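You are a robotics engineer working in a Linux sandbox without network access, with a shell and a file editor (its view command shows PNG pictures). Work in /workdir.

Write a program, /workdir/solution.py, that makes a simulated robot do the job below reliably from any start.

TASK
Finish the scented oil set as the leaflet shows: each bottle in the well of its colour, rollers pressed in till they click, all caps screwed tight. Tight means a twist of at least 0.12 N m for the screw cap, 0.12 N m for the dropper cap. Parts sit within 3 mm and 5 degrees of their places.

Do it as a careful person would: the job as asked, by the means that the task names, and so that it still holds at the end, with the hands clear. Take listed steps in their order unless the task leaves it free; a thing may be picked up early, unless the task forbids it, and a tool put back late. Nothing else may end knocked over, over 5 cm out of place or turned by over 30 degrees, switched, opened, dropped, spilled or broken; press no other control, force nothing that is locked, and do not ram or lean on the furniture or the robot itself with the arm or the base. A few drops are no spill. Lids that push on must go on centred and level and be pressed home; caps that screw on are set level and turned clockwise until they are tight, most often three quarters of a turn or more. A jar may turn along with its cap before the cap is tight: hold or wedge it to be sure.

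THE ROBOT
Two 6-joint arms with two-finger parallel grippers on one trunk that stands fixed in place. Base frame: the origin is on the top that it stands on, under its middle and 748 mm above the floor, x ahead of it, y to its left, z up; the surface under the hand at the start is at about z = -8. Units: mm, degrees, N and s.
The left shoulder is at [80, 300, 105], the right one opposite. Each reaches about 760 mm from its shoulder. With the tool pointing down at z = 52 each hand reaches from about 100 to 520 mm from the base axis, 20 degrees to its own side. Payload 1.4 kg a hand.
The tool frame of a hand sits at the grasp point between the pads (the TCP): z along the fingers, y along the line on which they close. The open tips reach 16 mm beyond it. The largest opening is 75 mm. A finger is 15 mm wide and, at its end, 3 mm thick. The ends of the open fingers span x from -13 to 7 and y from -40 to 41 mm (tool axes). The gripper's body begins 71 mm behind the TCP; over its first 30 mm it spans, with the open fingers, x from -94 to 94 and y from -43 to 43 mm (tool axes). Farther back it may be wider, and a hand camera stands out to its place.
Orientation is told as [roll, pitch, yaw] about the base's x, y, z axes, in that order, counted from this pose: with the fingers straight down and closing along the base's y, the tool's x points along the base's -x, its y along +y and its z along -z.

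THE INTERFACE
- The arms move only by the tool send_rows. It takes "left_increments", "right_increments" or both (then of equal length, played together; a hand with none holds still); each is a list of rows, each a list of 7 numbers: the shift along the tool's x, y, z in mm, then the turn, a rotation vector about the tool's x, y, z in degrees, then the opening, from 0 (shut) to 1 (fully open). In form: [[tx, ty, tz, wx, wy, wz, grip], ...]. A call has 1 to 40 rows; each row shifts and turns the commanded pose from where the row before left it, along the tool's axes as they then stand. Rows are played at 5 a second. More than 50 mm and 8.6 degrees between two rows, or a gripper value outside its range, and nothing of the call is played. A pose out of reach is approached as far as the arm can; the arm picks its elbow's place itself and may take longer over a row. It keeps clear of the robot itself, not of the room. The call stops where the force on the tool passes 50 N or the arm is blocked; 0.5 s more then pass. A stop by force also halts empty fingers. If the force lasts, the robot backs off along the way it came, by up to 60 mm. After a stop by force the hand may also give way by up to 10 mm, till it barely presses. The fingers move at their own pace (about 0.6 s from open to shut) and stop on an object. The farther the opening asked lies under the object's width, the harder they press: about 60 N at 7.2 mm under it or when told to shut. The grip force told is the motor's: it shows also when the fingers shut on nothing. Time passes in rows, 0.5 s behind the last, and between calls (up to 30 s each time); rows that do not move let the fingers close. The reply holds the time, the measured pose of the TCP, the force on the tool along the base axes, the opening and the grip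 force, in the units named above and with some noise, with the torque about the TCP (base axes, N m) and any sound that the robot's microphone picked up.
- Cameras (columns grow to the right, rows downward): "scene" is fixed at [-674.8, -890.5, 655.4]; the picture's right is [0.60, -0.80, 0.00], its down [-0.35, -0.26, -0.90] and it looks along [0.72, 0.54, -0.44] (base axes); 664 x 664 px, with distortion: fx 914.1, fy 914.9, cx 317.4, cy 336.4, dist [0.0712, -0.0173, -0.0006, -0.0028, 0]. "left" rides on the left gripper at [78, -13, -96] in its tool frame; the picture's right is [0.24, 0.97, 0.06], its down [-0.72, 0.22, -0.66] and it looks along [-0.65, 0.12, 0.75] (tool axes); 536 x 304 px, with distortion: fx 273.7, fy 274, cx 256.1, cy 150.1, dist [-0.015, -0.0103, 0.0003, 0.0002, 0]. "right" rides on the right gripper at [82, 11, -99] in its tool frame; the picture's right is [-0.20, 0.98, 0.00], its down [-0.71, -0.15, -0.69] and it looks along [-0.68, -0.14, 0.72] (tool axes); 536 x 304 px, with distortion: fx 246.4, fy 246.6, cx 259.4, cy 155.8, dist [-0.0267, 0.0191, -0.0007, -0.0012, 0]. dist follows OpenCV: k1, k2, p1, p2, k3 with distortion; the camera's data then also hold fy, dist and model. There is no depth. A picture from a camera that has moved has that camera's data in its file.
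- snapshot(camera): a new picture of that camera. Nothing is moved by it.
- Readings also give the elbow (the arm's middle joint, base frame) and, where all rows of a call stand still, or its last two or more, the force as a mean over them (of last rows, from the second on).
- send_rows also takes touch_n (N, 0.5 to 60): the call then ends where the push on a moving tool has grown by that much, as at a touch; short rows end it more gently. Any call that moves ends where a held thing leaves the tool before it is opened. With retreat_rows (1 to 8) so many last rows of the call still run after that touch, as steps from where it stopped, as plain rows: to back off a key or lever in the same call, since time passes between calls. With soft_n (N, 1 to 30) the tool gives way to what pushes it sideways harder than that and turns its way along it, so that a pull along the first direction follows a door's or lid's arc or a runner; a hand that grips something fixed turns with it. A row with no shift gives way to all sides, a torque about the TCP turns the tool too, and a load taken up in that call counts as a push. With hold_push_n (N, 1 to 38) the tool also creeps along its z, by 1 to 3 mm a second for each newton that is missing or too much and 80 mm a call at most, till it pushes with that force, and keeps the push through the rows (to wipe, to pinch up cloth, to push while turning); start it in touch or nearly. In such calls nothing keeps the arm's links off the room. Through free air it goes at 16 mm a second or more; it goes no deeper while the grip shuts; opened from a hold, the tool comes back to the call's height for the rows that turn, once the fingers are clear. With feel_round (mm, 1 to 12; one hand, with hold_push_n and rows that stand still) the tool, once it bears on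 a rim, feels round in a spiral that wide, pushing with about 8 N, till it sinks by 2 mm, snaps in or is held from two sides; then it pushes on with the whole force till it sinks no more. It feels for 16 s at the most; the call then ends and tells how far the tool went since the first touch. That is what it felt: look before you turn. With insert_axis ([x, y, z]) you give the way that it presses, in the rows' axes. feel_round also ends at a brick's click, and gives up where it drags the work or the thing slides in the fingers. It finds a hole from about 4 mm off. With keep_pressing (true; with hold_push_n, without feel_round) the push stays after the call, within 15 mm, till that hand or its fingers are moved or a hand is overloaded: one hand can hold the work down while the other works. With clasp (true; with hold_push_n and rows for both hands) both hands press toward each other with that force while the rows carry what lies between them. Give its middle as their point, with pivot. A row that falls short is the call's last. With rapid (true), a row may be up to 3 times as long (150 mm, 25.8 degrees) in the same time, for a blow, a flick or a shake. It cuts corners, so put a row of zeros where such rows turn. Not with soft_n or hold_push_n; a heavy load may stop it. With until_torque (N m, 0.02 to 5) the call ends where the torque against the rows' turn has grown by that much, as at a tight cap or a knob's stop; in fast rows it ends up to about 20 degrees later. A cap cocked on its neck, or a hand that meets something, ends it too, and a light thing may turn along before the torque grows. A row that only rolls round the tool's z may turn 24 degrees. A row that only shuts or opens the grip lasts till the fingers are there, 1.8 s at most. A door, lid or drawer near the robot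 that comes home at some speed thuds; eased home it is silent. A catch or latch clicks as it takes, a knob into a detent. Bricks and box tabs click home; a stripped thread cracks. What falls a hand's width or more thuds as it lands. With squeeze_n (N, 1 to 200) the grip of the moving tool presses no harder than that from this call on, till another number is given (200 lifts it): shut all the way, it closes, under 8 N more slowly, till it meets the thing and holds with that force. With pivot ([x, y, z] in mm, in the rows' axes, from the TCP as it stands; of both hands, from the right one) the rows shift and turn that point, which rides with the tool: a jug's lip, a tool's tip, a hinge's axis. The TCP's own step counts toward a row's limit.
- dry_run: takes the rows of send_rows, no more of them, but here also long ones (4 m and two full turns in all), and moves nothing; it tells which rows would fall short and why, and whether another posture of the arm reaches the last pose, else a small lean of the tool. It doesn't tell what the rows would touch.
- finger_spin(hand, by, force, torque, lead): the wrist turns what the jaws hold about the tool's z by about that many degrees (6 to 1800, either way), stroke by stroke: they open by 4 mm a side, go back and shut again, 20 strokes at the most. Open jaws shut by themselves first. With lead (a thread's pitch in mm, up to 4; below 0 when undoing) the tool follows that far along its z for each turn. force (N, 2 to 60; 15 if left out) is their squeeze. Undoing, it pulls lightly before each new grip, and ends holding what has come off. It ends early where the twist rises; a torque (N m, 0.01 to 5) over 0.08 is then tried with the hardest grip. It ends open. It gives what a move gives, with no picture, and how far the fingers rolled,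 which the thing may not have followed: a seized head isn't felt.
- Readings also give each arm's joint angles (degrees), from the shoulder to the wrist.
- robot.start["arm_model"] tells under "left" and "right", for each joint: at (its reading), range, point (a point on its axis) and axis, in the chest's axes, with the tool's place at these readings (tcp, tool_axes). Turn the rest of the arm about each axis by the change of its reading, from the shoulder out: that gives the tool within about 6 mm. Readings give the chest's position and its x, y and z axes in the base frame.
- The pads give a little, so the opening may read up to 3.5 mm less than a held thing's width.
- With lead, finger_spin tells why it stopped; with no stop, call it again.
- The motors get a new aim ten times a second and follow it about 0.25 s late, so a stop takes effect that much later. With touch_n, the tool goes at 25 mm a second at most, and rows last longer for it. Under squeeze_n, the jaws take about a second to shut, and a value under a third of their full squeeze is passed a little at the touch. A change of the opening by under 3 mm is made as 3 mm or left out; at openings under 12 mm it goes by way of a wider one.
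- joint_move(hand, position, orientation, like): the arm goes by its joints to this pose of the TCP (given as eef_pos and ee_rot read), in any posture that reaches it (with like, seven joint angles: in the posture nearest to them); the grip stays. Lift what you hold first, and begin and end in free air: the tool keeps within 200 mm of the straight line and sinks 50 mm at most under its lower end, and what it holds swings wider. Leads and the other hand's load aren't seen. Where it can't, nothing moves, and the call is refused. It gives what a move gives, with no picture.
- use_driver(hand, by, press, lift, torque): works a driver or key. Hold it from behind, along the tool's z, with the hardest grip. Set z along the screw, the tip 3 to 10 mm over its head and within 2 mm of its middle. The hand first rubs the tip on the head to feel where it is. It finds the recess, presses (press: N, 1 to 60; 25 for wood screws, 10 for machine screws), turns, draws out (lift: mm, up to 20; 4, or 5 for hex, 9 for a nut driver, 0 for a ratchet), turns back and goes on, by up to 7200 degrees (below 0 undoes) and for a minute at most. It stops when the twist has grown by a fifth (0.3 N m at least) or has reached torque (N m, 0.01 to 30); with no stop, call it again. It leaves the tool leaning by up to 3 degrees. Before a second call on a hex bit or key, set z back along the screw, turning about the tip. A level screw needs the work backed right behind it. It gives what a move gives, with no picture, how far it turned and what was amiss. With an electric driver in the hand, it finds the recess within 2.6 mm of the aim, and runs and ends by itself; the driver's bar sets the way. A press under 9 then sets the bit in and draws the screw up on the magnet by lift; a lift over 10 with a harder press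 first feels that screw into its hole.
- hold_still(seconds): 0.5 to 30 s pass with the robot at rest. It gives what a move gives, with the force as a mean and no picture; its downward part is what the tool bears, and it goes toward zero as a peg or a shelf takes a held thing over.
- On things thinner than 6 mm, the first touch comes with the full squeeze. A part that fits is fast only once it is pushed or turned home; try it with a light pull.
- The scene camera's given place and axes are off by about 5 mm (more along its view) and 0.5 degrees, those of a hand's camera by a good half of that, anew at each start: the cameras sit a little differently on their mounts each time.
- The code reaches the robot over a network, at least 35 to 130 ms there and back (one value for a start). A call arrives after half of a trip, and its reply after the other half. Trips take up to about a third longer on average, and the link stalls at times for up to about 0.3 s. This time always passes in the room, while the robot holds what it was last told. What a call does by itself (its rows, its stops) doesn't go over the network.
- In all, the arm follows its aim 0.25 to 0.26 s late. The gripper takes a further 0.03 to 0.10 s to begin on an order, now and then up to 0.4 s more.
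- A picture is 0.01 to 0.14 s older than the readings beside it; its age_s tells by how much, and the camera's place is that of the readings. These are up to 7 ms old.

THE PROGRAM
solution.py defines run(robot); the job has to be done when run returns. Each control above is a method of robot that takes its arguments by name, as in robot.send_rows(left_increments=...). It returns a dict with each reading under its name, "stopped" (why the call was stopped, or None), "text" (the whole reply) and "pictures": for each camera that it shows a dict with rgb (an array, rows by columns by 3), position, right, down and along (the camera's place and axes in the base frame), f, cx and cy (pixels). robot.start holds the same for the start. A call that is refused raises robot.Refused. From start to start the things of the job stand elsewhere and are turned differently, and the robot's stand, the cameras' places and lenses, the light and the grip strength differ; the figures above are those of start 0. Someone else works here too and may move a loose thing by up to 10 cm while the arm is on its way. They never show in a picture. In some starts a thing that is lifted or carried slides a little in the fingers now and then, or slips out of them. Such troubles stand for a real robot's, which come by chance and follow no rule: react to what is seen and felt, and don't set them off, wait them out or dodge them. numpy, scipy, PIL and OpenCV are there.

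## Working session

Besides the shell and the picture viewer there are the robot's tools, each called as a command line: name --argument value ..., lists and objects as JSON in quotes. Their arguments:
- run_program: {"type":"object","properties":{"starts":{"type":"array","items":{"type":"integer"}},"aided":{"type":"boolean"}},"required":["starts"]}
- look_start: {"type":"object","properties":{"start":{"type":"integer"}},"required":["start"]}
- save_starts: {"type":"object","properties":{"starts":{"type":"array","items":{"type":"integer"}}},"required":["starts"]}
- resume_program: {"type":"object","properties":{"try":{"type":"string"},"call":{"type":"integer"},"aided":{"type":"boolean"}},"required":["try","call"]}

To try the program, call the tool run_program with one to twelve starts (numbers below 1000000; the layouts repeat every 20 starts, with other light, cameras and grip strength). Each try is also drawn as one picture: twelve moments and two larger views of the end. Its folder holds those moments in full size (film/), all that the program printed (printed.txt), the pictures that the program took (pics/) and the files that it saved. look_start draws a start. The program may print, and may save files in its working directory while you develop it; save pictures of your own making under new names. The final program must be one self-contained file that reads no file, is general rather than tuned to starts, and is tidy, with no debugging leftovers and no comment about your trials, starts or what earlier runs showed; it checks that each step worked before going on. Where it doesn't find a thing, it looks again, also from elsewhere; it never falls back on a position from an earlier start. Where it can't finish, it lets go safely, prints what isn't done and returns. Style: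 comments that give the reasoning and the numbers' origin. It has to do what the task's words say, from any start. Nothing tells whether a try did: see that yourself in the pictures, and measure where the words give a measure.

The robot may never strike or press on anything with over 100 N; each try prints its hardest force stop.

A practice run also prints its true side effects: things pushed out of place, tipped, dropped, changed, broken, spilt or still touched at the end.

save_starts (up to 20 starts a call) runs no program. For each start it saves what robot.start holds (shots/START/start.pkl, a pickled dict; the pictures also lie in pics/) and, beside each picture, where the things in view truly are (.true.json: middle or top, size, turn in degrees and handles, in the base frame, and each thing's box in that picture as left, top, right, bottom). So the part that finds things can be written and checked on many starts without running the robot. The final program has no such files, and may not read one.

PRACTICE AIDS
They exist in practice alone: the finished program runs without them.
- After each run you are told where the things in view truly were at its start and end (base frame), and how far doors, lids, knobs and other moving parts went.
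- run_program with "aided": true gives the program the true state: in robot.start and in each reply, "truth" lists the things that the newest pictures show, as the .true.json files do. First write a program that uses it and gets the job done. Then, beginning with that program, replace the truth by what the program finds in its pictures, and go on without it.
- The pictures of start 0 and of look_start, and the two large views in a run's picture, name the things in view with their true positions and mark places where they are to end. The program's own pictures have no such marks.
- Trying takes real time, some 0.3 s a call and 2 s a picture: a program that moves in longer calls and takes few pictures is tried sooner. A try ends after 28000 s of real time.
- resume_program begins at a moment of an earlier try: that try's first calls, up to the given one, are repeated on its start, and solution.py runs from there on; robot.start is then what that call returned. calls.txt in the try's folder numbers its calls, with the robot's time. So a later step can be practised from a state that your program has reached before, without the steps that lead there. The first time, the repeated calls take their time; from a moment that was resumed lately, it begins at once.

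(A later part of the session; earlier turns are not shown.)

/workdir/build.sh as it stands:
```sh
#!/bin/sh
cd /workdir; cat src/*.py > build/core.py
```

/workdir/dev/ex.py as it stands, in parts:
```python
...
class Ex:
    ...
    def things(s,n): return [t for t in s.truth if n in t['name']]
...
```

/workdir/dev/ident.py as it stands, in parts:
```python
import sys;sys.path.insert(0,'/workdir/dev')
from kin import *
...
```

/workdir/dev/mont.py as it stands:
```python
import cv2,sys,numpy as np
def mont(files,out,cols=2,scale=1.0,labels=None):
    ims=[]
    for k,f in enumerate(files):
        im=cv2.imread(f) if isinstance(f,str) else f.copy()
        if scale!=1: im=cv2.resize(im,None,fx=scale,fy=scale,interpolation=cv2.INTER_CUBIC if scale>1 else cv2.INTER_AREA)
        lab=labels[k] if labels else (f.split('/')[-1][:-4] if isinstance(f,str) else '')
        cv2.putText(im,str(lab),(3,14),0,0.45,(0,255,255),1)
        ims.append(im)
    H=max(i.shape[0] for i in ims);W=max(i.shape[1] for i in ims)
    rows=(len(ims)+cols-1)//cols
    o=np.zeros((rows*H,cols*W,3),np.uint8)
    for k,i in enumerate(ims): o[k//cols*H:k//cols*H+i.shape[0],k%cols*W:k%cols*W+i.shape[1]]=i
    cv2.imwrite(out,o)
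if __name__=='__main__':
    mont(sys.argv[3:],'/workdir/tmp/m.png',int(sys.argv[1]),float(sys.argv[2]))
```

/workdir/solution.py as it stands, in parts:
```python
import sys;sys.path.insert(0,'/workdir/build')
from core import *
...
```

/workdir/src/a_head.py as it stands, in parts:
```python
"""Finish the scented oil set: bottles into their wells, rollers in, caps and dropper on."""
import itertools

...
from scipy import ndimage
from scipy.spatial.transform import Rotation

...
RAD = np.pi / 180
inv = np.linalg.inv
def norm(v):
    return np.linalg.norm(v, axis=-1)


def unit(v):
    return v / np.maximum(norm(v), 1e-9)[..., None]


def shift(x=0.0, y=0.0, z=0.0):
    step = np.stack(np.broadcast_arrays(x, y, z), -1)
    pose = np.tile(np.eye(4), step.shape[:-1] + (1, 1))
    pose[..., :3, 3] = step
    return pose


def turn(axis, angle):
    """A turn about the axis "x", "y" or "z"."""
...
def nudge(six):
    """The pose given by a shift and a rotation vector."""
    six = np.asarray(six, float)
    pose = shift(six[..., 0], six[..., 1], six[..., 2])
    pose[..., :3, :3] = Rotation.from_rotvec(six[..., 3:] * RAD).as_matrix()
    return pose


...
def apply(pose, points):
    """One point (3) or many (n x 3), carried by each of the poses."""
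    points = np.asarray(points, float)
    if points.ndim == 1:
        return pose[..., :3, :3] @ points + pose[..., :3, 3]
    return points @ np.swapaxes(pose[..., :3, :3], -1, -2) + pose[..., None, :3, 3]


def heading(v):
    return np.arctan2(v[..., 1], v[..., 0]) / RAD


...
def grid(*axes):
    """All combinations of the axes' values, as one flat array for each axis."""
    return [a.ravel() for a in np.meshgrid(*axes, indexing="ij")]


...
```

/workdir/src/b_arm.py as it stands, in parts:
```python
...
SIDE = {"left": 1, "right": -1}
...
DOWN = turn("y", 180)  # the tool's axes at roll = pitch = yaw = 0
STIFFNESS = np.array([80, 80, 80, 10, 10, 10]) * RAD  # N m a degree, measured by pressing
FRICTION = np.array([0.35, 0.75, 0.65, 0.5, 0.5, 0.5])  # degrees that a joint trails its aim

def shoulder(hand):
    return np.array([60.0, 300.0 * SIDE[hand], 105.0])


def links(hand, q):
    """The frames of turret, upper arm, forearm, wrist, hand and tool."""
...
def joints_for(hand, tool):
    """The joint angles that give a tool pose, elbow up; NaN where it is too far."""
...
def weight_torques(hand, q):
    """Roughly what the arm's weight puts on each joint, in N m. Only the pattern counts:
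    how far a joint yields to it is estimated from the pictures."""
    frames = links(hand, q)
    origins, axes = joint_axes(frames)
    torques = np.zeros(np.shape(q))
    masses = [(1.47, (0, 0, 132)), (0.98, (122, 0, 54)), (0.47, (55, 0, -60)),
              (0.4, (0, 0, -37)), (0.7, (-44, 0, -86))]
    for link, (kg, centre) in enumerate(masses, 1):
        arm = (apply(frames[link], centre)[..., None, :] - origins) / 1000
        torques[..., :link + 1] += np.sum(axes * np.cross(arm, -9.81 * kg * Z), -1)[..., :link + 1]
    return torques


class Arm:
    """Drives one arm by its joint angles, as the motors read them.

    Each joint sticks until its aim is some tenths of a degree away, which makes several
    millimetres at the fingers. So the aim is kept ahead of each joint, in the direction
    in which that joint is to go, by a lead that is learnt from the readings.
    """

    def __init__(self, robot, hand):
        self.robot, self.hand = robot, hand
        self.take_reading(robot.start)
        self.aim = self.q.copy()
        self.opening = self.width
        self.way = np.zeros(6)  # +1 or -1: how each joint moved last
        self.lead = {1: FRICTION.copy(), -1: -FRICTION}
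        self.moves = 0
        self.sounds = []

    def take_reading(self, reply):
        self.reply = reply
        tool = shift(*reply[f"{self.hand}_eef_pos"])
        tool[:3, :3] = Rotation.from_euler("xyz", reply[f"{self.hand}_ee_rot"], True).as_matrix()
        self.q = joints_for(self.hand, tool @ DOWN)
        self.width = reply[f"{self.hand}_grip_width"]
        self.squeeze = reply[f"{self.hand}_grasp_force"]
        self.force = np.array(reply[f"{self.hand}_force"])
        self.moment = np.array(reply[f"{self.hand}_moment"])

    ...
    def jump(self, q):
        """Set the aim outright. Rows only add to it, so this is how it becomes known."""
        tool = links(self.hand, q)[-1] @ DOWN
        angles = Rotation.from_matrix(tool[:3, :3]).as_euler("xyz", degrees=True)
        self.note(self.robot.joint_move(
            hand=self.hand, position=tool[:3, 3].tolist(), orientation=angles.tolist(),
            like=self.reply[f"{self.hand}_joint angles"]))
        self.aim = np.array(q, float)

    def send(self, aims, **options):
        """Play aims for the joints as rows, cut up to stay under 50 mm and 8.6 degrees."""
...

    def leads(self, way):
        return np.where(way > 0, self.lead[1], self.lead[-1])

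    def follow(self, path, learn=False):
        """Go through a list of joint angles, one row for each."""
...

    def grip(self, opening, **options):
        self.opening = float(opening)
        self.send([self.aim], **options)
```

View /workdir/tmp/m.png

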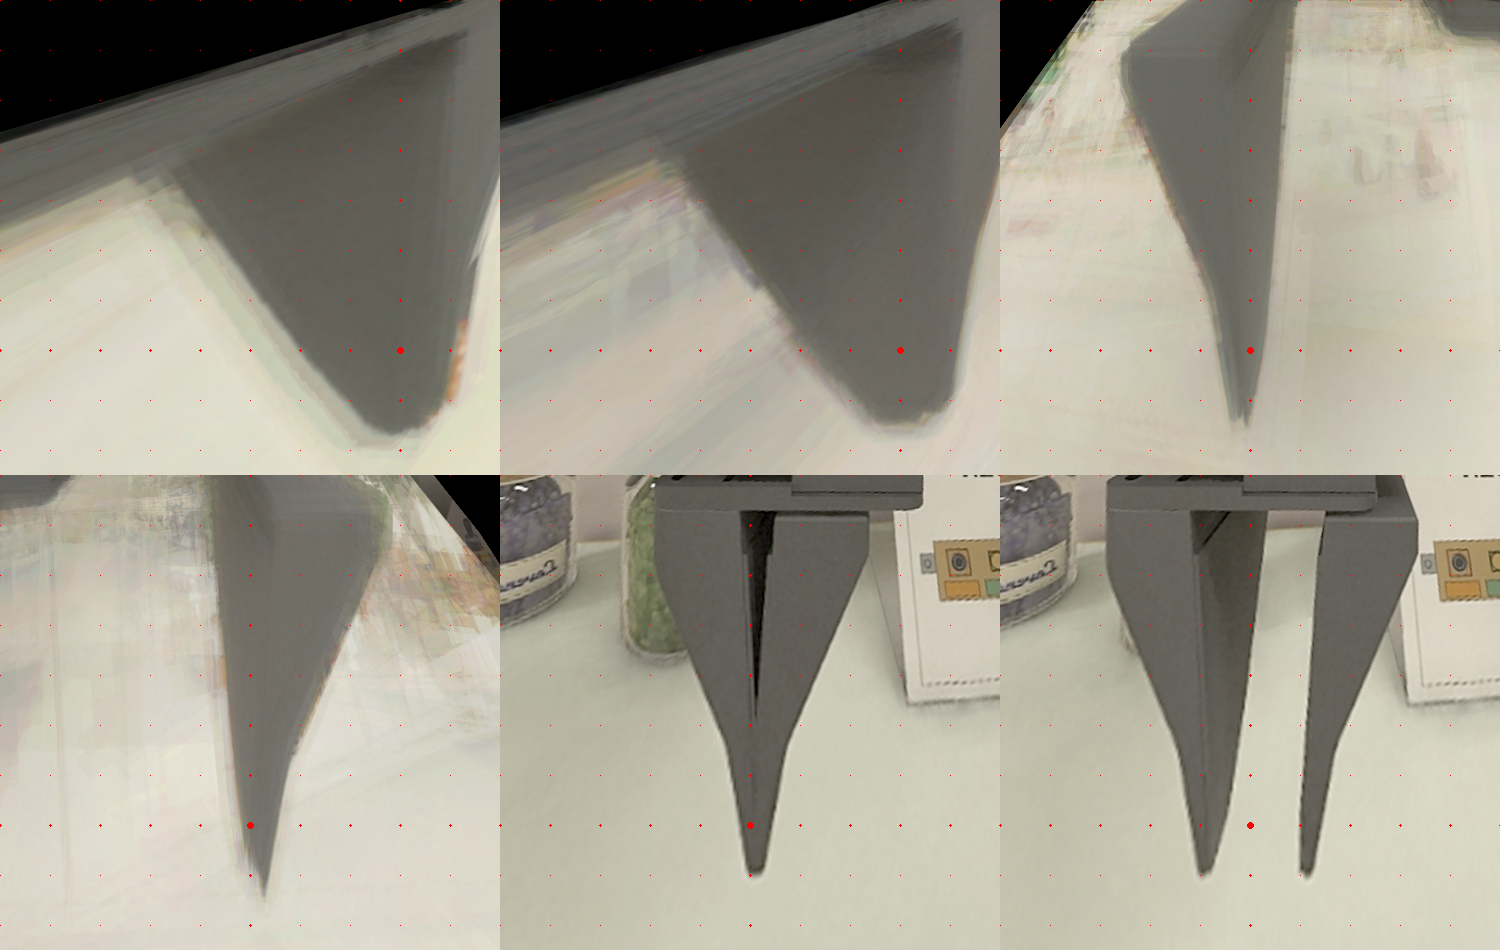

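```bash
cd /workdir; sed -i 's/^from scipy.spatial.transform import Rotation/from scipy.spatial import ConvexHull\nfrom scipy.spatial.transform import Rotation/; s/^import itertools/import functools\nimport itertools/' src/a_head.py
python3 - <<'E'
import re
s=open('/workdir/src/b_arm.py').read()
s=s.replace("FRICTION = np.array([0.35, 0.75, 0.65, 0.5, 0.5, 0.5])","FRICTION = np.array([0.28, 0.55, 0.5, 0.42, 0.38, 0.42])")
s=s.replace("        self.lead = {1: FRICTION.copy(), -1: -FRICTION}\n","        self.droop = np.zeros(6)  # the lead that a load needs, besides friction\n")
a=s.index("    def leads(");b=s.index("    def grip(")
s=s[:a]+'''    def follow(self, path, push=0.0, learn=False, **options):
        """Go through a list of joint angles. The aim of a joint that is to stay goes to the
        middle of its dead band. `push` is a further lead, to press on something."""
        start, last, way, aims = self.q, self.q, np.zeros(6), []
        for q in path:
            going = np.abs(q - last) > 0.015
            way = np.where(going, np.sign(q - last), way)
            last = np.where(going, q, last)
            aims.append(q + self.droop + way * FRICTION + push)
        self.send(aims, **options)
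        if learn:
            short = np.clip(path[-1] - self.q, -0.5, 0.5)
            stuck = (way != 0) & ((self.q - start) * way < 0.04)
            self.droop = np.clip(self.droop + 0.35 * short + 0.07 * way * stuck, -1.2, 1.2)

'''+s[b:]
open('/workdir/src/b_arm.py','w').write(s)
E
cat > src/c_shapes.py <<'E'
# ----------------------------------------------------------------------------------------
# Shapes, measured in close pictures. The set comes in sizes some percent apart, all parts
# alike: these are the dimensions at scale 1, and the scale is estimated at each start.
# ----------------------------------------------------------------------------------------
class Solid:
    """A convex body, given by its corners."""

    def __init__(self, corners):
        self.corners = np.asarray(corners, float)
        self.planes = np.unique(ConvexHull(self.corners).equations.round(5), axis=0)
        self.centre = (self.corners.min(0) + self.corners.max(0)) / 2
        self.radius = norm(self.corners - self.centre).max()

    def gap(self, points):
        """Distance from the body; it errs on the short side near edges."""
        return (points @ self.planes[:, :3].T + self.planes[:, 3]).max(-1)

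    def hides(self, eye, points, margin):
        """Whether the body, grown by the margin, lies between the eye and each point."""
        height = points @ self.planes[:, :3].T + self.planes[:, 3] - margin
        climb = (eye - points) @ self.planes[:, :3].T + 1e-9
        crossing = -height / climb
        enters = np.where(climb < 0, crossing, 0).max(-1)
        leaves = np.where(climb > 0, crossing, 1).min(-1)
        return enters < leaves


def box(xs, ys, zs):
    return Solid(list(itertools.product(xs, ys, zs)))


def circle(radius, z, count=16, x=0.0, y=0.0):
    a = np.linspace(0, 2 * np.pi, count + 1)
    return np.stack([x + radius * np.cos(a), y + radius * np.sin(a), np.full_like(a, z)], 1)


def rectangle(half_x, half_y, z, x=0.0, y=0.0):
    signs = np.array([[1, 1, 0], [-1, 1, 0], [-1, -1, 0], [1, -1, 0], [1, 1, 0]])
    return signs * [half_x, half_y, 0] + [x, y, z]


def turned(*profile):
    """A round body from (radius, z) pairs."""
    return Solid(np.vstack([circle(radius, z) for radius, z in profile]))


class Shape:
    """What a thing fills (solids) and how it looks (edges, and spots of known colour)."""

    def __init__(self, *solids, step=1.5):
        self.solids, self.step = list(solids), step
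        self.creases = np.zeros((0, 6))  # point and direction
        self.flanks = np.zeros((0, 4))  # radius, z and their slopes along a round body
        self.spots = {}

    def line(self, corners):
        corners = np.asarray(corners, float)
        for a, b in zip(corners, corners[1:]):
            self.creases = np.vstack([self.creases, self.samples(a, b)])

    def rim(self, radius, z, x=0.0, y=0.0):
        points = circle(radius, z, int(6.28 * radius / self.step) + 4, x, y)[1:]
        along = np.cross(Z, points - [x, y, z]) / radius
        self.creases = np.vstack([self.creases, np.hstack([points, along])])

    def lathe(self, *profile):
        self.solids.append(turned(*profile))
        for a, b in zip(np.array(profile, float), np.array(profile[1:], float)):
            self.flanks = np.vstack([self.flanks, self.samples(a, b)])

    def samples(self, a, b):
        count = int(norm(b - a) / self.step + 0.777)
        share = (np.arange(count)[:, None] + 0.5) / max(count, 1)
        return np.hstack([a + share * (b - a), np.tile(unit(b - a), (count, 1))])

    def edges(self, eye):
        """Points and directions of the creases, and of the outline as seen from the eye."""
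        radius, z, widening, rise = np.tile(self.flanks, (2, 1)).T
        cosine = (radius + (eye[2] - z) * widening / rise) / max(norm(eye[:2]), 1e-6)
        around = np.arccos(np.clip(cosine, -1, 1)) * np.repeat([1, -1], len(self.flanks))
        c, s = np.cos(heading(eye) * RAD + around), np.sin(heading(eye) * RAD + around)
        outline = np.stack([radius * c, radius * s, z, widening * c, widening * s, rise], 1)
        exists = np.concatenate([np.ones(len(self.creases), bool), np.abs(cosine) < 0.95])
        return np.vstack([self.creases, outline]), exists

    def hides(self, eye, points, margin):
        return np.any([solid.hides(eye, points, margin) for solid in self.solids], 0)

    @functools.cached_property
    def bounds(self):
        return Solid(np.vstack([solid.corners for solid in self.solids]))


D = dict(rh=24, rx=36, ry=125, wx=8, wp=60, ws=12.8, wb=16.8, lx=-24, lhx=9, lhy=25,
         hx=18, hy0=92, hy1=-56, hy2=-92, hh=20, ht=56, ho=71, hp=48, hr=5, hto=-74, htr=4, htx=18,
         b_half=12, b_sh=54, b_nz=58, b_top=68, b_lh=10, b_l0=10, b_l1=51,
         m_half=16, m_sh=57, m_nz=62, m_top=72, m_lh=14, m_l0=10, m_l1=54, nr=7, bore=4.9, nrim=6.6, bev=0.4,
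         p_r=4.6, p_l=8.5, h_r=7.5, h_l=9, ball=4.5, balltop=12.7, c_r=11.5, c_l=30, c_in=8,
         d_r=12.5, d_l=19, d_in=9, d_top=45, d_b=6.5, d_n=5.3, d_tip=-51, d_pr=3,
         fx=6.5, fz=15.5, fx0=-5, ft0=2, ft1=6, fz1=-13, ft2=21, fsx=-43, fsy=1.5, fy0=0)
COLOURS = ("lavender", "rose", "mint", "marigold")


def rack_shape(D):
    shape = Shape(box((-D["rx"], D["rx"]), (-D["ry"], D["ry"]), (0, D["rh"])),
                  box((-12, 12), (-146, 146), (0, 3)), step=5)
    outline = rectangle(D["rx"], D["ry"], D["rh"])
    shape.line(outline)
    for corner in outline[:4]:
        shape.line([corner, corner * [1, 1, 0]])
    for k, half in zip((1.5, 0.5, -0.5, -1.5), (D["ws"],) * 3 + (D["wb"],)):
        shape.line(rectangle(half, half, D["rh"], D["wx"], k * D["wp"]))
        shape.line(rectangle(D["lhx"], D["lhy"], D["rh"], D["lx"], k * D["wp"]))
    return shape


def holder_shape(D):
    shape = Shape(box((-D["hx"], D["hx"]), (D["hy2"], D["hy0"]), (0, D["hh"])),
                  box((-D["htx"], D["htx"]), (D["hy2"], D["hy1"]), (0, D["ht"])), step=4)
    for x in (-1, 1):
        shape.line([(x * D["hx"], D["hy0"], 0), (x * D["hx"], D["hy0"], D["hh"]), (x * D["hx"], D["hy1"], D["hh"])])
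        shape.line([(x * D["htx"], D["hy1"], D["hh"]), (x * D["htx"], D["hy1"], D["ht"]),
                    (x * D["htx"], D["hy2"], D["ht"]), (x * D["htx"], D["hy2"], 0)])
    for y, z in ((D["hy0"], D["hh"]), (D["hy1"], D["ht"]), (D["hy2"], D["ht"])):
        shape.line([(-D["hx"], y, z), (D["hx"], y, z)])
    for k in range(3):
        shape.rim(D["hr"], D["hh"], y=D["ho"] - k * D["hp"])
    shape.rim(D["htr"], D["ht"], y=D["hto"])
    return shape


def bottle_shape(D, colour):
    k = "m_" if colour == "marigold" else "b_"
    half, shoulders, neck, top, label, low, high = (D[k + n] for n in ("half", "sh", "nz", "top", "lh", "l0", "l1"))
    shape = Shape(Solid(np.vstack([rectangle(half, half, 0), rectangle(half, half, shoulders),
                                   circle(D["nr"], neck)])), step=2.5)
    shape.lathe((D["nr"], neck), (D["nr"], top))
    shape.rim(D["nrim"], top)
    corner = half - D["bev"]
    faces = turn("z", [0, 90, 180, 270])
    for face in faces:
        shape.line(apply(face, [(corner, corner, 3), (corner, corner, shoulders), (corner, -corner, shoulders)]))
        shape.line(apply(face, [(half, label, low), (half, label, high), (half, -label, high),
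                                (half, -label, low), (half, label, low)]))
    shape.spots[colour] = apply(faces, np.stack(grid([half], [2.5 - label, label - 2.5], [16, 28, 34, 39]), 1)).reshape(-1, 3)
    shape.spots["dark"] = np.vstack([circle(half - 2.5, neck - 1, 8), circle(D["nr"], top - 4, 8)])
    return shape


def roller_shape(D):
    shape = Shape(step=1.2)
    shape.lathe((D["p_r"], -D["p_l"]), (D["p_r"], 0))
    shape.lathe((D["h_r"], 0), (D["h_r"], D["h_l"]))
    shape.lathe(*[(D["ball"] * np.cos(a), D["balltop"] - D["ball"] * (1 - np.sin(a))) for a in (0.3, 0.6, 0.9, 1.2, 1.5)])
    for radius, z in ((D["p_r"] - 0.3, -D["p_l"]), (D["h_r"], 0), (D["h_r"] - 0.2, D["h_l"])):
        shape.rim(radius, z)
    shape.spots["white"] = np.vstack([circle(D["h_r"], 2.5, 10), circle(D["h_r"], 6.5, 10), circle(D["p_r"], -5, 10)])
    return shape


def cap_shape(D):
    shape = Shape()
    shape.lathe((D["c_r"], 0), (D["c_r"], D["c_l"]))
    for radius, z in ((D["c_r"], 0), (D["c_in"], 0), (D["c_r"] - 0.3, D["c_l"])):
        shape.rim(radius, z)
    shape.spots["warm"] = np.vstack([circle(D["c_r"], z, 10) for z in (4, 15, 26)] + [circle(5, D["c_l"], 8)])
    shape.spots["dark"] = circle(4, 0, 8)
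    return shape


def dropper_shape(D):
    shape = Shape(step=2)
    shape.lathe((D["d_r"], 0), (D["d_r"], D["d_l"]))
    shape.lathe((D["d_n"], D["d_l"]), *[(D["d_b"] * np.cos(a), D["d_top"] - D["d_b"] * (1 - np.sin(a))) for a in (0, 0.5, 1, 1.5)])
    shape.lathe((1.5, D["d_tip"]), (D["d_pr"], D["d_tip"] + 9), (D["d_pr"], 0))
    for radius, z in ((D["d_r"], 0), (D["d_r"] - 0.3, D["d_l"])):
        shape.rim(radius, z)
    shape.spots["black"] = np.vstack([circle(D["d_r"], z, 10) for z in (4, 15)] + [circle(D["d_b"], z, 8) for z in (30, 38)])
    return shape


def finger_shape(D, side):
    """A finger in the tool's axes, with its pad at y = 0."""
    mirror = [1, side, 1]
    back = np.array([(D["fx"], D["ft0"], D["fz"]), (D["fx"], D["ft1"], D["fz1"]), (D["fx"], D["ft2"], -47)])
    slope = np.array([(D["fx0"], D["fy0"], D["fz"]), (D["fsx"], D["fsy"], -38)])
    knee = slope[0] + (slope[1] - slope[0]) * (D["fz"] - D["fz1"]) / (D["fz"] + 38)
    waist = [back[1], (D["fx"], 0, D["fz1"]), knee, knee + [0, 4, 0]]
    tip = [back[0], (D["fx"], D["fy0"], D["fz"]), slope[0], (D["fx0"], D["ft0"], D["fz"])]
    root = [back[2], (D["fx"], 2, -47), (-52, 2, -47), (-52, 21, -47), slope[1]]
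    shape = Shape(Solid(np.array(tip + waist) * mirror), Solid(np.array(waist + root) * mirror),
                  box((-92, D["fx"]), (2 * side, 22 * side), (-62, -46)), step=1.5)
    shape.line(back * mirror)
    shape.line(slope * mirror)
    shape.step = 0.7
    shape.line(np.array([tip[0], tip[3], tip[2]]) * mirror)
    return shape


def all_shapes(D):
    return {"rack": rack_shape(D), "holder": holder_shape(D), "roller": roller_shape(D),
            "cap": cap_shape(D), "dropper": dropper_shape(D),
            "finger+": finger_shape(D, 1), "finger-": finger_shape(D, -1),
            "palm": Shape(box((-92, 16), (-66, 66), (-84, -58)), box((-76, -12), (-32, 32), (-200, -84))),
            **{colour: bottle_shape(D, colour) for colour in COLOURS}}


SHAPES = all_shapes(D)


E
cat > src/d_world.py <<'E'
# ----------------------------------------------------------------------------------------
# Pictures, and the estimate of where everything is.
# ----------------------------------------------------------------------------------------
HUES = {"lavender": 268, "rose": 335, "mint": 138, "marigold": 30}


def ramp(value, zero, one):
    return np.clip((value - zero) / (one - zero), 0, 1)


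def pixels_at(image, uv):
    flat = uv.reshape(-1, uv.shape[-2], 2).astype(np.float32)
    found = cv2.remap(image, flat, None, cv2.INTER_LINEAR, borderMode=cv2.BORDER_REPLICATE)
    return found.reshape(uv.shape[:-1] + image.shape[2:])


class View:
    """One picture of a hand camera, with the readings of both arms at that moment."""

    def __init__(self, hand, picture, postures):
        self.hand, self.postures, self.rgb = hand, postures, picture["rgb"]
        self.focal = np.array([picture["f"], picture.get("fy", picture["f"])])
        self.centre = np.array([picture["cx"], picture["cy"]])
        self.distortion = picture.get("dist", np.zeros(5))
        self.size = np.array(self.rgb.shape[1::-1])
        self.pose = None  # the camera's place, set by World
        self.hands = []  # the grippers as they stood, for what they hide

    @functools.cached_property
    def image(self):
        """Colours as shares of the table's, which takes out the light and the camera's cast.
        The table is the brighter part of what is smooth and nearly grey."""
        image = cv2.GaussianBlur(self.rgb.astype(np.float32), (0, 0), 0.7)
        small = image[::4, ::4].reshape(-1, 3)
        small = small[small.min(1) > 0.55 * small.max(1)]
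        level = small.mean(1)
        return image / np.median(small[level >= 0.7 * np.percentile(level, 90)], 0)

    @functools.cached_property
    def slopes(self):
        return [cv2.Sobel(self.image, -1, *order, scale=1 / 8) for order in ((1, 0), (0, 1))]

    @functools.cached_property
    def edge_maps(self):
        """For eight directions across an edge, how much each pixel looks like one (0 to 255)."""
        maps = []
        for angle in np.arange(8) * np.pi / 8:
            strength = edge_strength(*self.slopes, np.cos(angle), np.sin(angle))
            crest = strength / (cv2.dilate(strength, np.ones((3, 3))) + 1e-6)
            maps.append(255 * crest ** 2 * strength ** 2 / (strength ** 2 + 0.025 ** 2))
        return np.array(maps, np.uint8)

    @functools.cached_property
    def colours(self):
        """For each colour's name, how well each pixel fits it (0 to 255)."""
        hue, saturation, value = cv2.split(cv2.cvtColor(self.image, cv2.COLOR_RGB2HSV))
        level = self.image.mean(2)

        def near(centre, width):
            return ramp(np.abs((hue - centre + 180) % 360 - 180), width + 15, width)

        grey = ramp(saturation, 0.28, 0.16)
        maps = {"dark": ramp(level, 0.55, 0.35),
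                "black": ramp(level, 0.6, 0.45) * ramp(saturation * value, 0.14, 0.07),
                "white": grey * ramp(level, 0.5, 0.7),
                "warm": near(35, 28) * ramp(saturation, 0.2, 0.35) * ramp(value, 0.2, 0.35)}
        for name, centre in HUES.items():
            maps[name] = (near(centre, 30 if name == "mint" else 17)
                          * ramp(saturation, 0.12, 0.27) * ramp(value, 0.25, 0.4))
        return {name: (255 * fit).astype(np.uint8) for name, fit in maps.items()}

    def project(self, points):
        """Pixel places of points, and whether they are inside the picture."""
        local = apply(inv(self.pose), points)
        x, y = np.moveaxis(local[..., :2] / np.maximum(local[..., 2:], 1), -1, 0)
        k1, k2, p1, p2, k3 = self.distortion
        r2 = np.minimum(x * x + y * y, 3)  # the lens model folds back outside the picture
        bulge = 1 + r2 * (k1 + r2 * (k2 + r2 * k3))
        uv = np.stack([x * bulge + 2 * p1 * x * y + p2 * (r2 + 2 * x * x),
                       y * bulge + 2 * p2 * x * y + p1 * (r2 + 2 * y * y)], -1)
        uv = uv * self.focal + self.centre
        return uv, (local[..., 2] > 20) & (r2 < 3) & np.all((uv > 3) & (uv < self.size - 4), -1)

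    def across(self, points, directions):
        """Pixel places of edge points, and unit vectors across the edges."""
        uv = self.project(points)[0]
        along = unit(self.project(points + 0.1 * directions)[0] - uv)
        return uv, along[:, ::-1] * [1, -1]

    def find_edges(self, uv, across, reach):
        """How far across from each place the picture has an edge, and how clear it is."""
        steps = np.arange(-reach - 0.5, reach + 0.6, 0.5)
        places = uv[:, None] + steps[:, None] * across[:, None]
        strength = edge_strength(*(pixels_at(s, places) for s in self.slopes),
                                 across[:, 0, None, None], across[:, 1, None, None])
        before, here, after = strength[:, :-2], strength[:, 1:-1], strength[:, 2:]
        crest = (here > before) & (here >= after)
        best = (crest * np.sqrt(here) * np.exp(-(steps[1:-1] / reach) ** 2)).argmax(1)
        before, here, after, crest = (a[np.arange(len(uv)), best] for a in (before, here, after, crest))
        fine = 0.25 * (after - before) / np.maximum(2 * here - before - after, 1e-6)
        return steps[best + 1] + crest * fine, crest * ramp(here, 0.012, 0.04)


def edge_strength(slope_x, slope_y, cos, sin):
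    """The change of colour across a direction, less that along it."""
    cos, sin = np.float32(cos), np.float32(sin)
    across, along = slope_x * cos + slope_y * sin, slope_y * cos - slope_x * sin
    return np.sqrt(np.maximum((across * across - 2 * along * along) @ np.ones(3, np.float32), 0))


class Thing:
    """Something on the table or, with a carrier, in that hand. Its pose is the anchor,
    nudged by six numbers of the estimate."""

    def __init__(self, kind, slot):
        self.kind, self.slot, self.shape = kind, slot, SHAPES[kind]
        self.anchor = self.carrier = None


# What lies between the motors' readings and the truth: (usual value, spread) of each term.
ARM_ERRORS = {
    "base": ([0, 0, 5, 0, 0, 0], [5, 5, 8, 0.5, 0.5, 0.5]),  # against the table's top, z = 0
    "zero": (0, 1.5),  # of each joint, degrees
    "gain": (0, 0.003),
    "sag": ([0.1, 0.1, 0.06, 0.45, 1.1, 1.1], [0, 0.05, 0.05, 0.2, 0.4, 0]),  # degrees a N m
    "play": ([0.15, 0.05, 0.02, 0.03, 0.05, 0.07], 0.04),  # a link trails its motor
    "mount": (0, [2.5, 2.5, 2.5, 0.3, 0.3, 0.3]),  # of the camera
    "slack": (0, [0.08, 0.06, 0.06, 0.08, 0.08, 0.1]),  # the rest, new with each posture
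}


class World:
    """A Kalman filter over the arms' errors, the set's scale and the poses of all things.

    The hands are some degrees off their readings, and the parts need a fraction of a
    millimetre. So every picture is fitted with the edges of the known shapes, which
    corrects the arm and the things together.
    """

    def __init__(self, start):
        self.x, self.cov = np.zeros(0), np.zeros((0, 0))
        self.scale_slot = self.reserve([1.0], [0.05])
        self.slots = {hand: {name: self.reserve(np.zeros(6) + usual, np.zeros(6) + spread)
                             for name, (usual, spread) in ARM_ERRORS.items()} for hand in SIDE}
        self.mounts, self.postures, self.things = {}, {}, []
        for hand in SIDE:
            picture = start["pictures"][hand]
            camera = shift(*picture["position"])
            axes = np.stack([picture[name] for name in ("right", "down", "along")], 1)
            camera[:3, :3] = Rotation.from_matrix(axes).as_matrix()
            self.mounts[hand] = inv(read_tool(start, hand)) @ camera

    def reserve(self, values, spreads):
        slot = np.arange(len(values)) + len(self.x)
        self.x = np.append(self.x, values)
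        self.cov = np.pad(self.cov, (0, len(values)))
        self.cov[slot, slot] = np.square(spreads)
        return slot

    @property
    def scale(self):
        return self.x[self.scale_slot[0]]

    def add(self, kind):
        self.things.append(Thing(kind, self.reserve(np.zeros(6), np.zeros(6))))
        return self.things[-1]

    def put(self, thing, pose, spread, carrier=None):
        """Start afresh on a thing. Pose and spread are in the table's or the carrier's axes."""
        thing.anchor, thing.carrier = pose, carrier
        self.x[thing.slot] = self.cov[thing.slot] = self.cov[:, thing.slot] = 0
        root = np.kron(np.eye(2), pose[:3, :3].T) * spread
        self.cov[np.ix_(thing.slot, thing.slot)] = root @ root.T

    def known(self):
        return [thing for thing in self.things if thing.anchor is not None]

    def set_posture(self, hand, posture):
        """Take an arm's new readings. The farther it went, the less of its slack is known."""
        old, self.postures[hand] = self.postures.get(hand, posture), posture
        slot = self.slots[hand]["slack"]
        kept = np.exp(-np.abs(posture.q - old.q).max() / 15) * np.where(posture.way == old.way, 1, 0.8)
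        self.x[slot] *= kept
        self.cov[slot] *= kept[:, None]
        self.cov[:, slot] *= kept
        self.cov[slot, slot] += (1 - kept ** 2) * np.square(ARM_ERRORS["slack"][1])

    def joint_errors(self, hand, q, way, x):
        term = {name: x[..., slot] for name, slot in self.slots[hand].items()}
        return (term["zero"] + term["slack"] + term["gain"] * (q - [0, 10, 90, 60, 90, 0])
                + term["sag"] * weight_torques(hand, q) - term["play"] * way)

    def base(self, hand, x):
        foot = shift(*shoulder(hand)[:2])
        return foot @ nudge(x[..., self.slots[hand]["base"]]) @ inv(foot)

    def tool(self, hand, q=None, x=None):
        """Where the tool truly is, at these readings or at the present ones."""
        x, posture = self.x if x is None else x, self.postures[hand]
        q = posture.q if q is None else q
        return self.base(hand, x) @ links(hand, q + self.joint_errors(hand, q, posture.way, x))[-1]

    def joints(self, hand, tool):
        """The readings at which the tool is truly at this pose."""
        true = joints_for(hand, inv(self.base(hand, self.x)) @ tool)
        q = true - self.x[self.slots[hand]["zero"]]
        return true - self.joint_errors(hand, q, self.postures[hand].way, self.x)

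    def mount(self, hand, x=None):
        return self.mounts[hand] @ nudge((self.x if x is None else x)[..., self.slots[hand]["mount"]])

    def camera(self, hand, x=None):
        return self.tool(hand, x=x) @ self.mount(hand, x)

    def own_pose(self, thing, x=None):
        return thing.anchor @ nudge((self.x if x is None else x)[..., thing.slot])

    def pose(self, thing, x=None):
        pose = self.own_pose(thing, x)
        return self.tool(thing.carrier, x=x) @ pose if thing.carrier else pose

    def sized(self, pose, x=None):
        """A pose that also brings a shape to the set's scale."""
        scale = (self.x if x is None else x)[..., self.scale_slot, None]
        return pose * (scale * [1, 1, 1, 0] + [0, 0, 0, 1])

    def gripper(self, hand, x=None):
        """Shapes and poses of two fingers and the rest of the gripper."""
        tool, half = self.tool(hand, x=x), self.postures[hand].width / 2
        return [(SHAPES["finger+"], tool @ shift(y=half)), (SHAPES["finger-"], tool @ shift(y=-half)),
                (SHAPES["palm"], tool)]

    def bodies(self, without=()):
        return [(thing.shape, self.sized(self.pose(thing)))
                for thing in self.known() if thing not in without]

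    def enter(self, view):
        """Go to the moment of a picture."""
        for hand, posture in view.postures.items():
            self.set_posture(hand, posture)
        view.pose = self.camera(view.hand)
        view.hands = self.gripper("left") + self.gripper("right")

    def fit(self, view, things, shifts=None, reaches=(3, 2, 1.5, 1.5)):
        """Correct the estimate by the edges of these things. `shifts` tells, for any of them,
        where a search found it in the picture. Returns the share of each one's edges that fit."""
        targets = [(thing.shape, lambda x, thing=thing: self.sized(self.pose(thing, x), x),
                    self.bodies([thing]) + view.hands + FURNITURE, (shifts or {}).get(thing))
                   for thing in things]
        return self.fit_shapes(view, targets, reaches)

    def fit_fingers(self, view):
        """The fingers show how the camera sits on the hand."""
        self.enter(view)
        parts = self.gripper(view.hand)
        targets = [(parts[k][0], lambda x, k=k: self.gripper(view.hand, x)[k][1],
                    [parts[1 - k], parts[2]], None) for k in (0, 1)]
        return self.fit_shapes(view, targets, (14, 9, 5, 3, 2, 1.5))

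    def fit_shapes(self, view, targets, reaches):
        prior, count = self.x.copy(), len(self.x)
        step = 1e-3 * np.sqrt(np.diag(self.cov)) + 1e-9
        trials = prior + np.vstack([np.zeros(count), np.diag(step)])
        to_camera = inv(self.camera(view.hand, trials))
        changes = [to_camera @ place(trials) for _, place, _, _ in targets]
        changes = [(c[1:, :3] - c[0, :3]).reshape(count, 12) / step[:, None] for c in changes]
        for round_, reach in enumerate(reaches):
            normal, pull, shares = np.zeros((count, count)), np.zeros(count), []
            for (shape, place, others, found_at), change in zip(targets, changes):
                slopes, offsets, clear = self.edge_rows(view, shape, place(self.x), others, change,
                                                        reach, None if round_ else found_at)
                shares.append(np.mean(np.sqrt(clear) * (np.abs(offsets) < 1)) if len(clear) > 8 else np.nan)
                if found_at is None or round_:
                    clear = clear / (1 + (offsets / (0.4 * reach)) ** 2) ** 2
                # Neighbouring edge points share their errors: all of a thing's count as 25 at most.
                weights = clear / 0.4 ** 2 * min(0.5, 25 / (clear.sum() + 1e-6))
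                normal += slopes.T @ (weights[:, None] * slopes)
                pull += slopes.T @ (weights * offsets)
            cov = np.linalg.solve(np.eye(count) + self.cov @ normal, self.cov)
            pull += normal @ (self.x - prior)
            self.x = prior + cov @ pull
            view.pose = self.camera(view.hand)
        self.cov = (cov + cov.T) / 2
        self.surprise = (self.x - prior) @ (pull - normal @ (self.x - prior))
        self.enter(view)
        return shares

    def edge_rows(self, view, shape, pose, others, change, reach, found_at):
        """For a shape's visible edge points: how each would move with the estimate, and how
        far off the picture shows it."""
        edges, shown = visible_edges(view, shape, pose, others)
        own = edges[shown, :3]
        if len(own) < 4:
            return np.zeros((0, len(self.x))), np.zeros(0), np.zeros(0)
        uv, across = view.across(apply(pose, own), edges[shown, 3:] @ pose[:3, :3].T)
        if found_at is None:
            offsets, clear = view.find_edges(uv, across, reach)
        else:
            offsets, clear = across @ found_at, np.ones(len(uv))
        local = apply(inv(view.pose) @ pose, own)
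        sideways = across * view.focal / local[:, 2:]
        moves = np.hstack([sideways, -np.sum(sideways * local[:, :2], 1)[:, None] / local[:, 2:]])
        lever = np.hstack([own, np.ones((len(own), 1))])
        self.last = (shown, moves, uv, across)  # DEV
        return (moves[:, :, None] * lever[:, None]).reshape(-1, 12) @ change.T, offsets, clear


def hidden(view, points, bodies, margin=1.5):
    """Whether any of the bodies lies between the camera and each point."""
    eye, covered = view.pose[:3, 3], np.zeros(len(points), bool)
    rays = unit(points - eye)
    for shape, pose in bodies:
        centre = apply(pose, shape.bounds.centre) - eye
        near = centre @ centre - np.maximum(rays @ centre, 0) ** 2 < (1.15 * shape.bounds.radius + margin) ** 2
        near &= ~covered
        if near.any():
            back = inv(pose)
            covered[near] = shape.hides(apply(back, eye), apply(back, points[near]), margin)
    return covered


def visible_edges(view, shape, pose, others):
    eye = apply(inv(pose), view.pose[:3, 3])
    edges, shown = shape.edges(eye)
    points = apply(pose, edges[:, :3])
    shown &= view.project(points)[1] & (norm(np.cross(unit(edges[:, :3] - eye), edges[:, 3:])) > 0.3)
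    if shown.any():
        shown &= ~shape.hides(eye, edges[:, :3], -0.55) & ~hidden(view, points, others)
    return edges, shown


FURNITURE = []


E
python3 - <<'E'
s=open('/workdir/src/b_arm.py').read()
s=s.replace('''        tool = shift(*reply[f"{self.hand}_eef_pos"])
        tool[:3, :3] = Rotation.from_euler("xyz", reply[f"{self.hand}_ee_rot"], True).as_matrix()
        self.q = joints_for(self.hand, tool @ DOWN)
''','''        self.q = joints_for(self.hand, read_tool(reply, self.hand))
''')
s=s.replace('''class Arm:''','''def read_tool(reply, hand):
    tool = shift(*reply[f"{hand}_eef_pos"])
    tool[:3, :3] = Rotation.from_euler("xyz", reply[f"{hand}_ee_rot"], degrees=True).as_matrix()
    return tool @ DOWN


Posture = collections.namedtuple("Posture", "q way width")


class Arm:''')
open('/workdir/src/b_arm.py','w').write(s)
E
sed -i 's/^import functools/import collections\nimport functools/' src/a_head.py; ./build.sh
cat > dev/dv.py <<'E'
import os
os.environ.setdefault('OPENBLAS_NUM_THREADS','1')
import sys;sys.path[:0]=['/workdir/build','/workdir/dev']
import core,pickle,json,time,glob
from core import *
from mont import mont
np.set_printoptions(precision=2,suppress=True,linewidth=200)
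class DimWorld(World):
    """World whose state also holds model dimensions."""
    def setup(s,keys,mean,cov):
        s.keys=keys;s.ds=s.reserve(np.array(mean),np.ones(len(keys)));s.cov[np.ix_(s.ds,s.ds)]=cov
        s.alt=alt(tuple(keys));s.d0=np.array([core.D[k] for k in keys],float)
    def edge_rows(s,view,shape,pose,others,change,reach,found_at):
        J,off,clear=super().edge_rows(view,shape,pose,others,change,reach,found_at)
        kind=[k for k,v in SHAPES.items() if v is shape]
        if len(off) and kind:
            shown,moves,_,_=s.last;eye=apply(inv(pose),view.pose[:3,3]);e0=shape.edges(eye)[0];R=(inv(view.pose)@pose)[:3,:3]
            for i,sh in zip(s.ds,s.alt):
                e1=sh[kind[0]].edges(eye)[0]
                if e1.shape==e0.shape: J[:,i]=np.sum(((e1-e0)[shown,:3]/1e-4)@R.T*moves,1)
            off=off-J[:,s.ds]@(s.x[s.ds]-s.d0)
        return J,off,clear
_alt={}
def alt(keys):
    k=(keys,tuple(core.D.values()))
    if k not in _alt: _alt[k]=[all_shapes({**core.D,n:core.D[n]+1e-4}) for n in keys]
    return _alt[k]
def setD(d):
    core.D.update(d);SHAPES.update(all_shapes(core.D))
def overlay(w,view,bodies=None,s=2,crop=None):
    im=cv2.resize(view.rgb[:,:,::-1],None,fx=s,fy=s,interpolation=cv2.INTER_CUBIC)
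    allb=w.bodies()+view.hands
    for b in (bodies or allb):
        e,sh=visible_edges(view,b[0],b[1],[o for o in allb if not(o[0] is b[0] and np.allclose(o[1],b[1]))])
        for u in view.project(apply(b[1],e[sh,:3]))[0]:
            cv2.circle(im,tuple(np.round((u+0.5)*s-0.5).astype(int).tolist()),0,(0,0,255) if s<3 else (0,255,0),1)
    if crop is not None:
        u=(view.project(np.array(crop[0],float))[0]+0.5)*s;im=cv2.getRectSubPix(im,(crop[1],crop[1]),(round(u[0])+.5,round(u[1])+.5))
    return im
def postures(r,cmd=None):
    o={}
    for h in SIDE:
        q=joints_for(h,read_tool(r,h));o[h]=Posture(q,np.zeros(6) if cmd is None else np.sign(joints_for(h,cmd[h])-q),r[h+'_grip_width'])
    return o
E
cat > tmp/ff.py <<'E'
import sys;sys.path.insert(0,'dev')
from dv import *
keys=[k for k in D if k[0]=='f']
S=[pickle.load(open(f'shots/{s}/start.pkl','rb')) for s in range(40)]
for it in range(3):
    mean=np.array([D[k] for k in keys],float);cov=np.eye(len(keys))*1.0;M=[];ims=[];sh=[]
    for d in S:
        w=DimWorld(d);w.setup(keys,mean,cov)
        for h in SIDE:
            v=View(h,d['pictures'][h],postures(d));x,c=w.x.copy(),w.cov.copy();r=w.fit_fingers(v);sh.append(min(r))
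            ims.append(overlay(w,v,s=3,crop=(w.tool(h)[:3,3],640))[120:520])
            if min(r)<0.5: w.x,w.cov=x,c
            else: M.append(w.x[w.slots[h]['mount']])
        mean=w.x[w.ds];cov=w.cov[np.ix_(w.ds,w.ds)]
    print({k:round(float(m),2) for k,m in zip(keys,mean)},np.sqrt(np.diag(cov)));print(len(M),np.mean(M,0),np.std(M,0),np.sort(sh)[[0,1,2,3,5,10,40]])
    setD(dict(zip(keys,mean)))
o=np.argsort(sh);mont([ims[i] for i in o[[0,2,10,50]]],'tmp/m.png',2)
E
time python3 tmp/ff.py
```

```text
{'fx': 7.53, 'fz': 14.37, 'fx0': -3.16, 'ft0': 1.34, 'ft1': 6.21, 'fz1': -13.1, 'ft2': 20.38, 'fsx': -46.36, 'fsy': -0.35, 'fy0': -1.01} [0.38 0.64 0.57 0.19 0.2  0.4  0.34 0.78 0.23 0.18]
57 [ 0.17  0.22  0.04 -0.03  0.04  0.03] [1.75 1.83 2.99 0.14 0.11 0.15] [0.05 0.09 0.14 0.29 0.35 0.43 0.56]
{'fx': 8.19, 'fz': 13.88, 'fx0': -1.9, 'ft0': 1.28, 'ft1': 6.16, 'fz1': -13.49, 'ft2': 20.15, 'fsx': -47.78, 'fsy': 0.57, 'fy0': -1.36} [0.34 0.61 0.55 0.18 0.18 0.36 0.3  0.65 0.15 0.15]
76 [0.13 0.23 0.16 0.01 0.04 0.03] [1.68 1.9  3.16 0.16 0.12 0.15] [0.06 0.07 0.12 0.43 0.71 0.88 0.95]
{'fx': 8.29, 'fz': 13.8, 'fx0': -1.41, 'ft0': 1.25, 'ft1': 6.11, 'fz1': -13.55, 'ft2': 20.09, 'fsx': -48.24, 'fsy': 0.73, 'fy0': -1.5} [0.34 0.6  0.56 0.18 0.18 0.36 0.29 0.66 0.16 0.15]
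76 [0.12 0.17 0.08 0.01 0.05 0.03] [1.71 1.88 3.17 0.16 0.12 0.15] [0.04 0.05 0.07 0.27 0.85 0.9  0.95]
real	0m10.901s
user	0m10.714s
sys	0m0.308s
```

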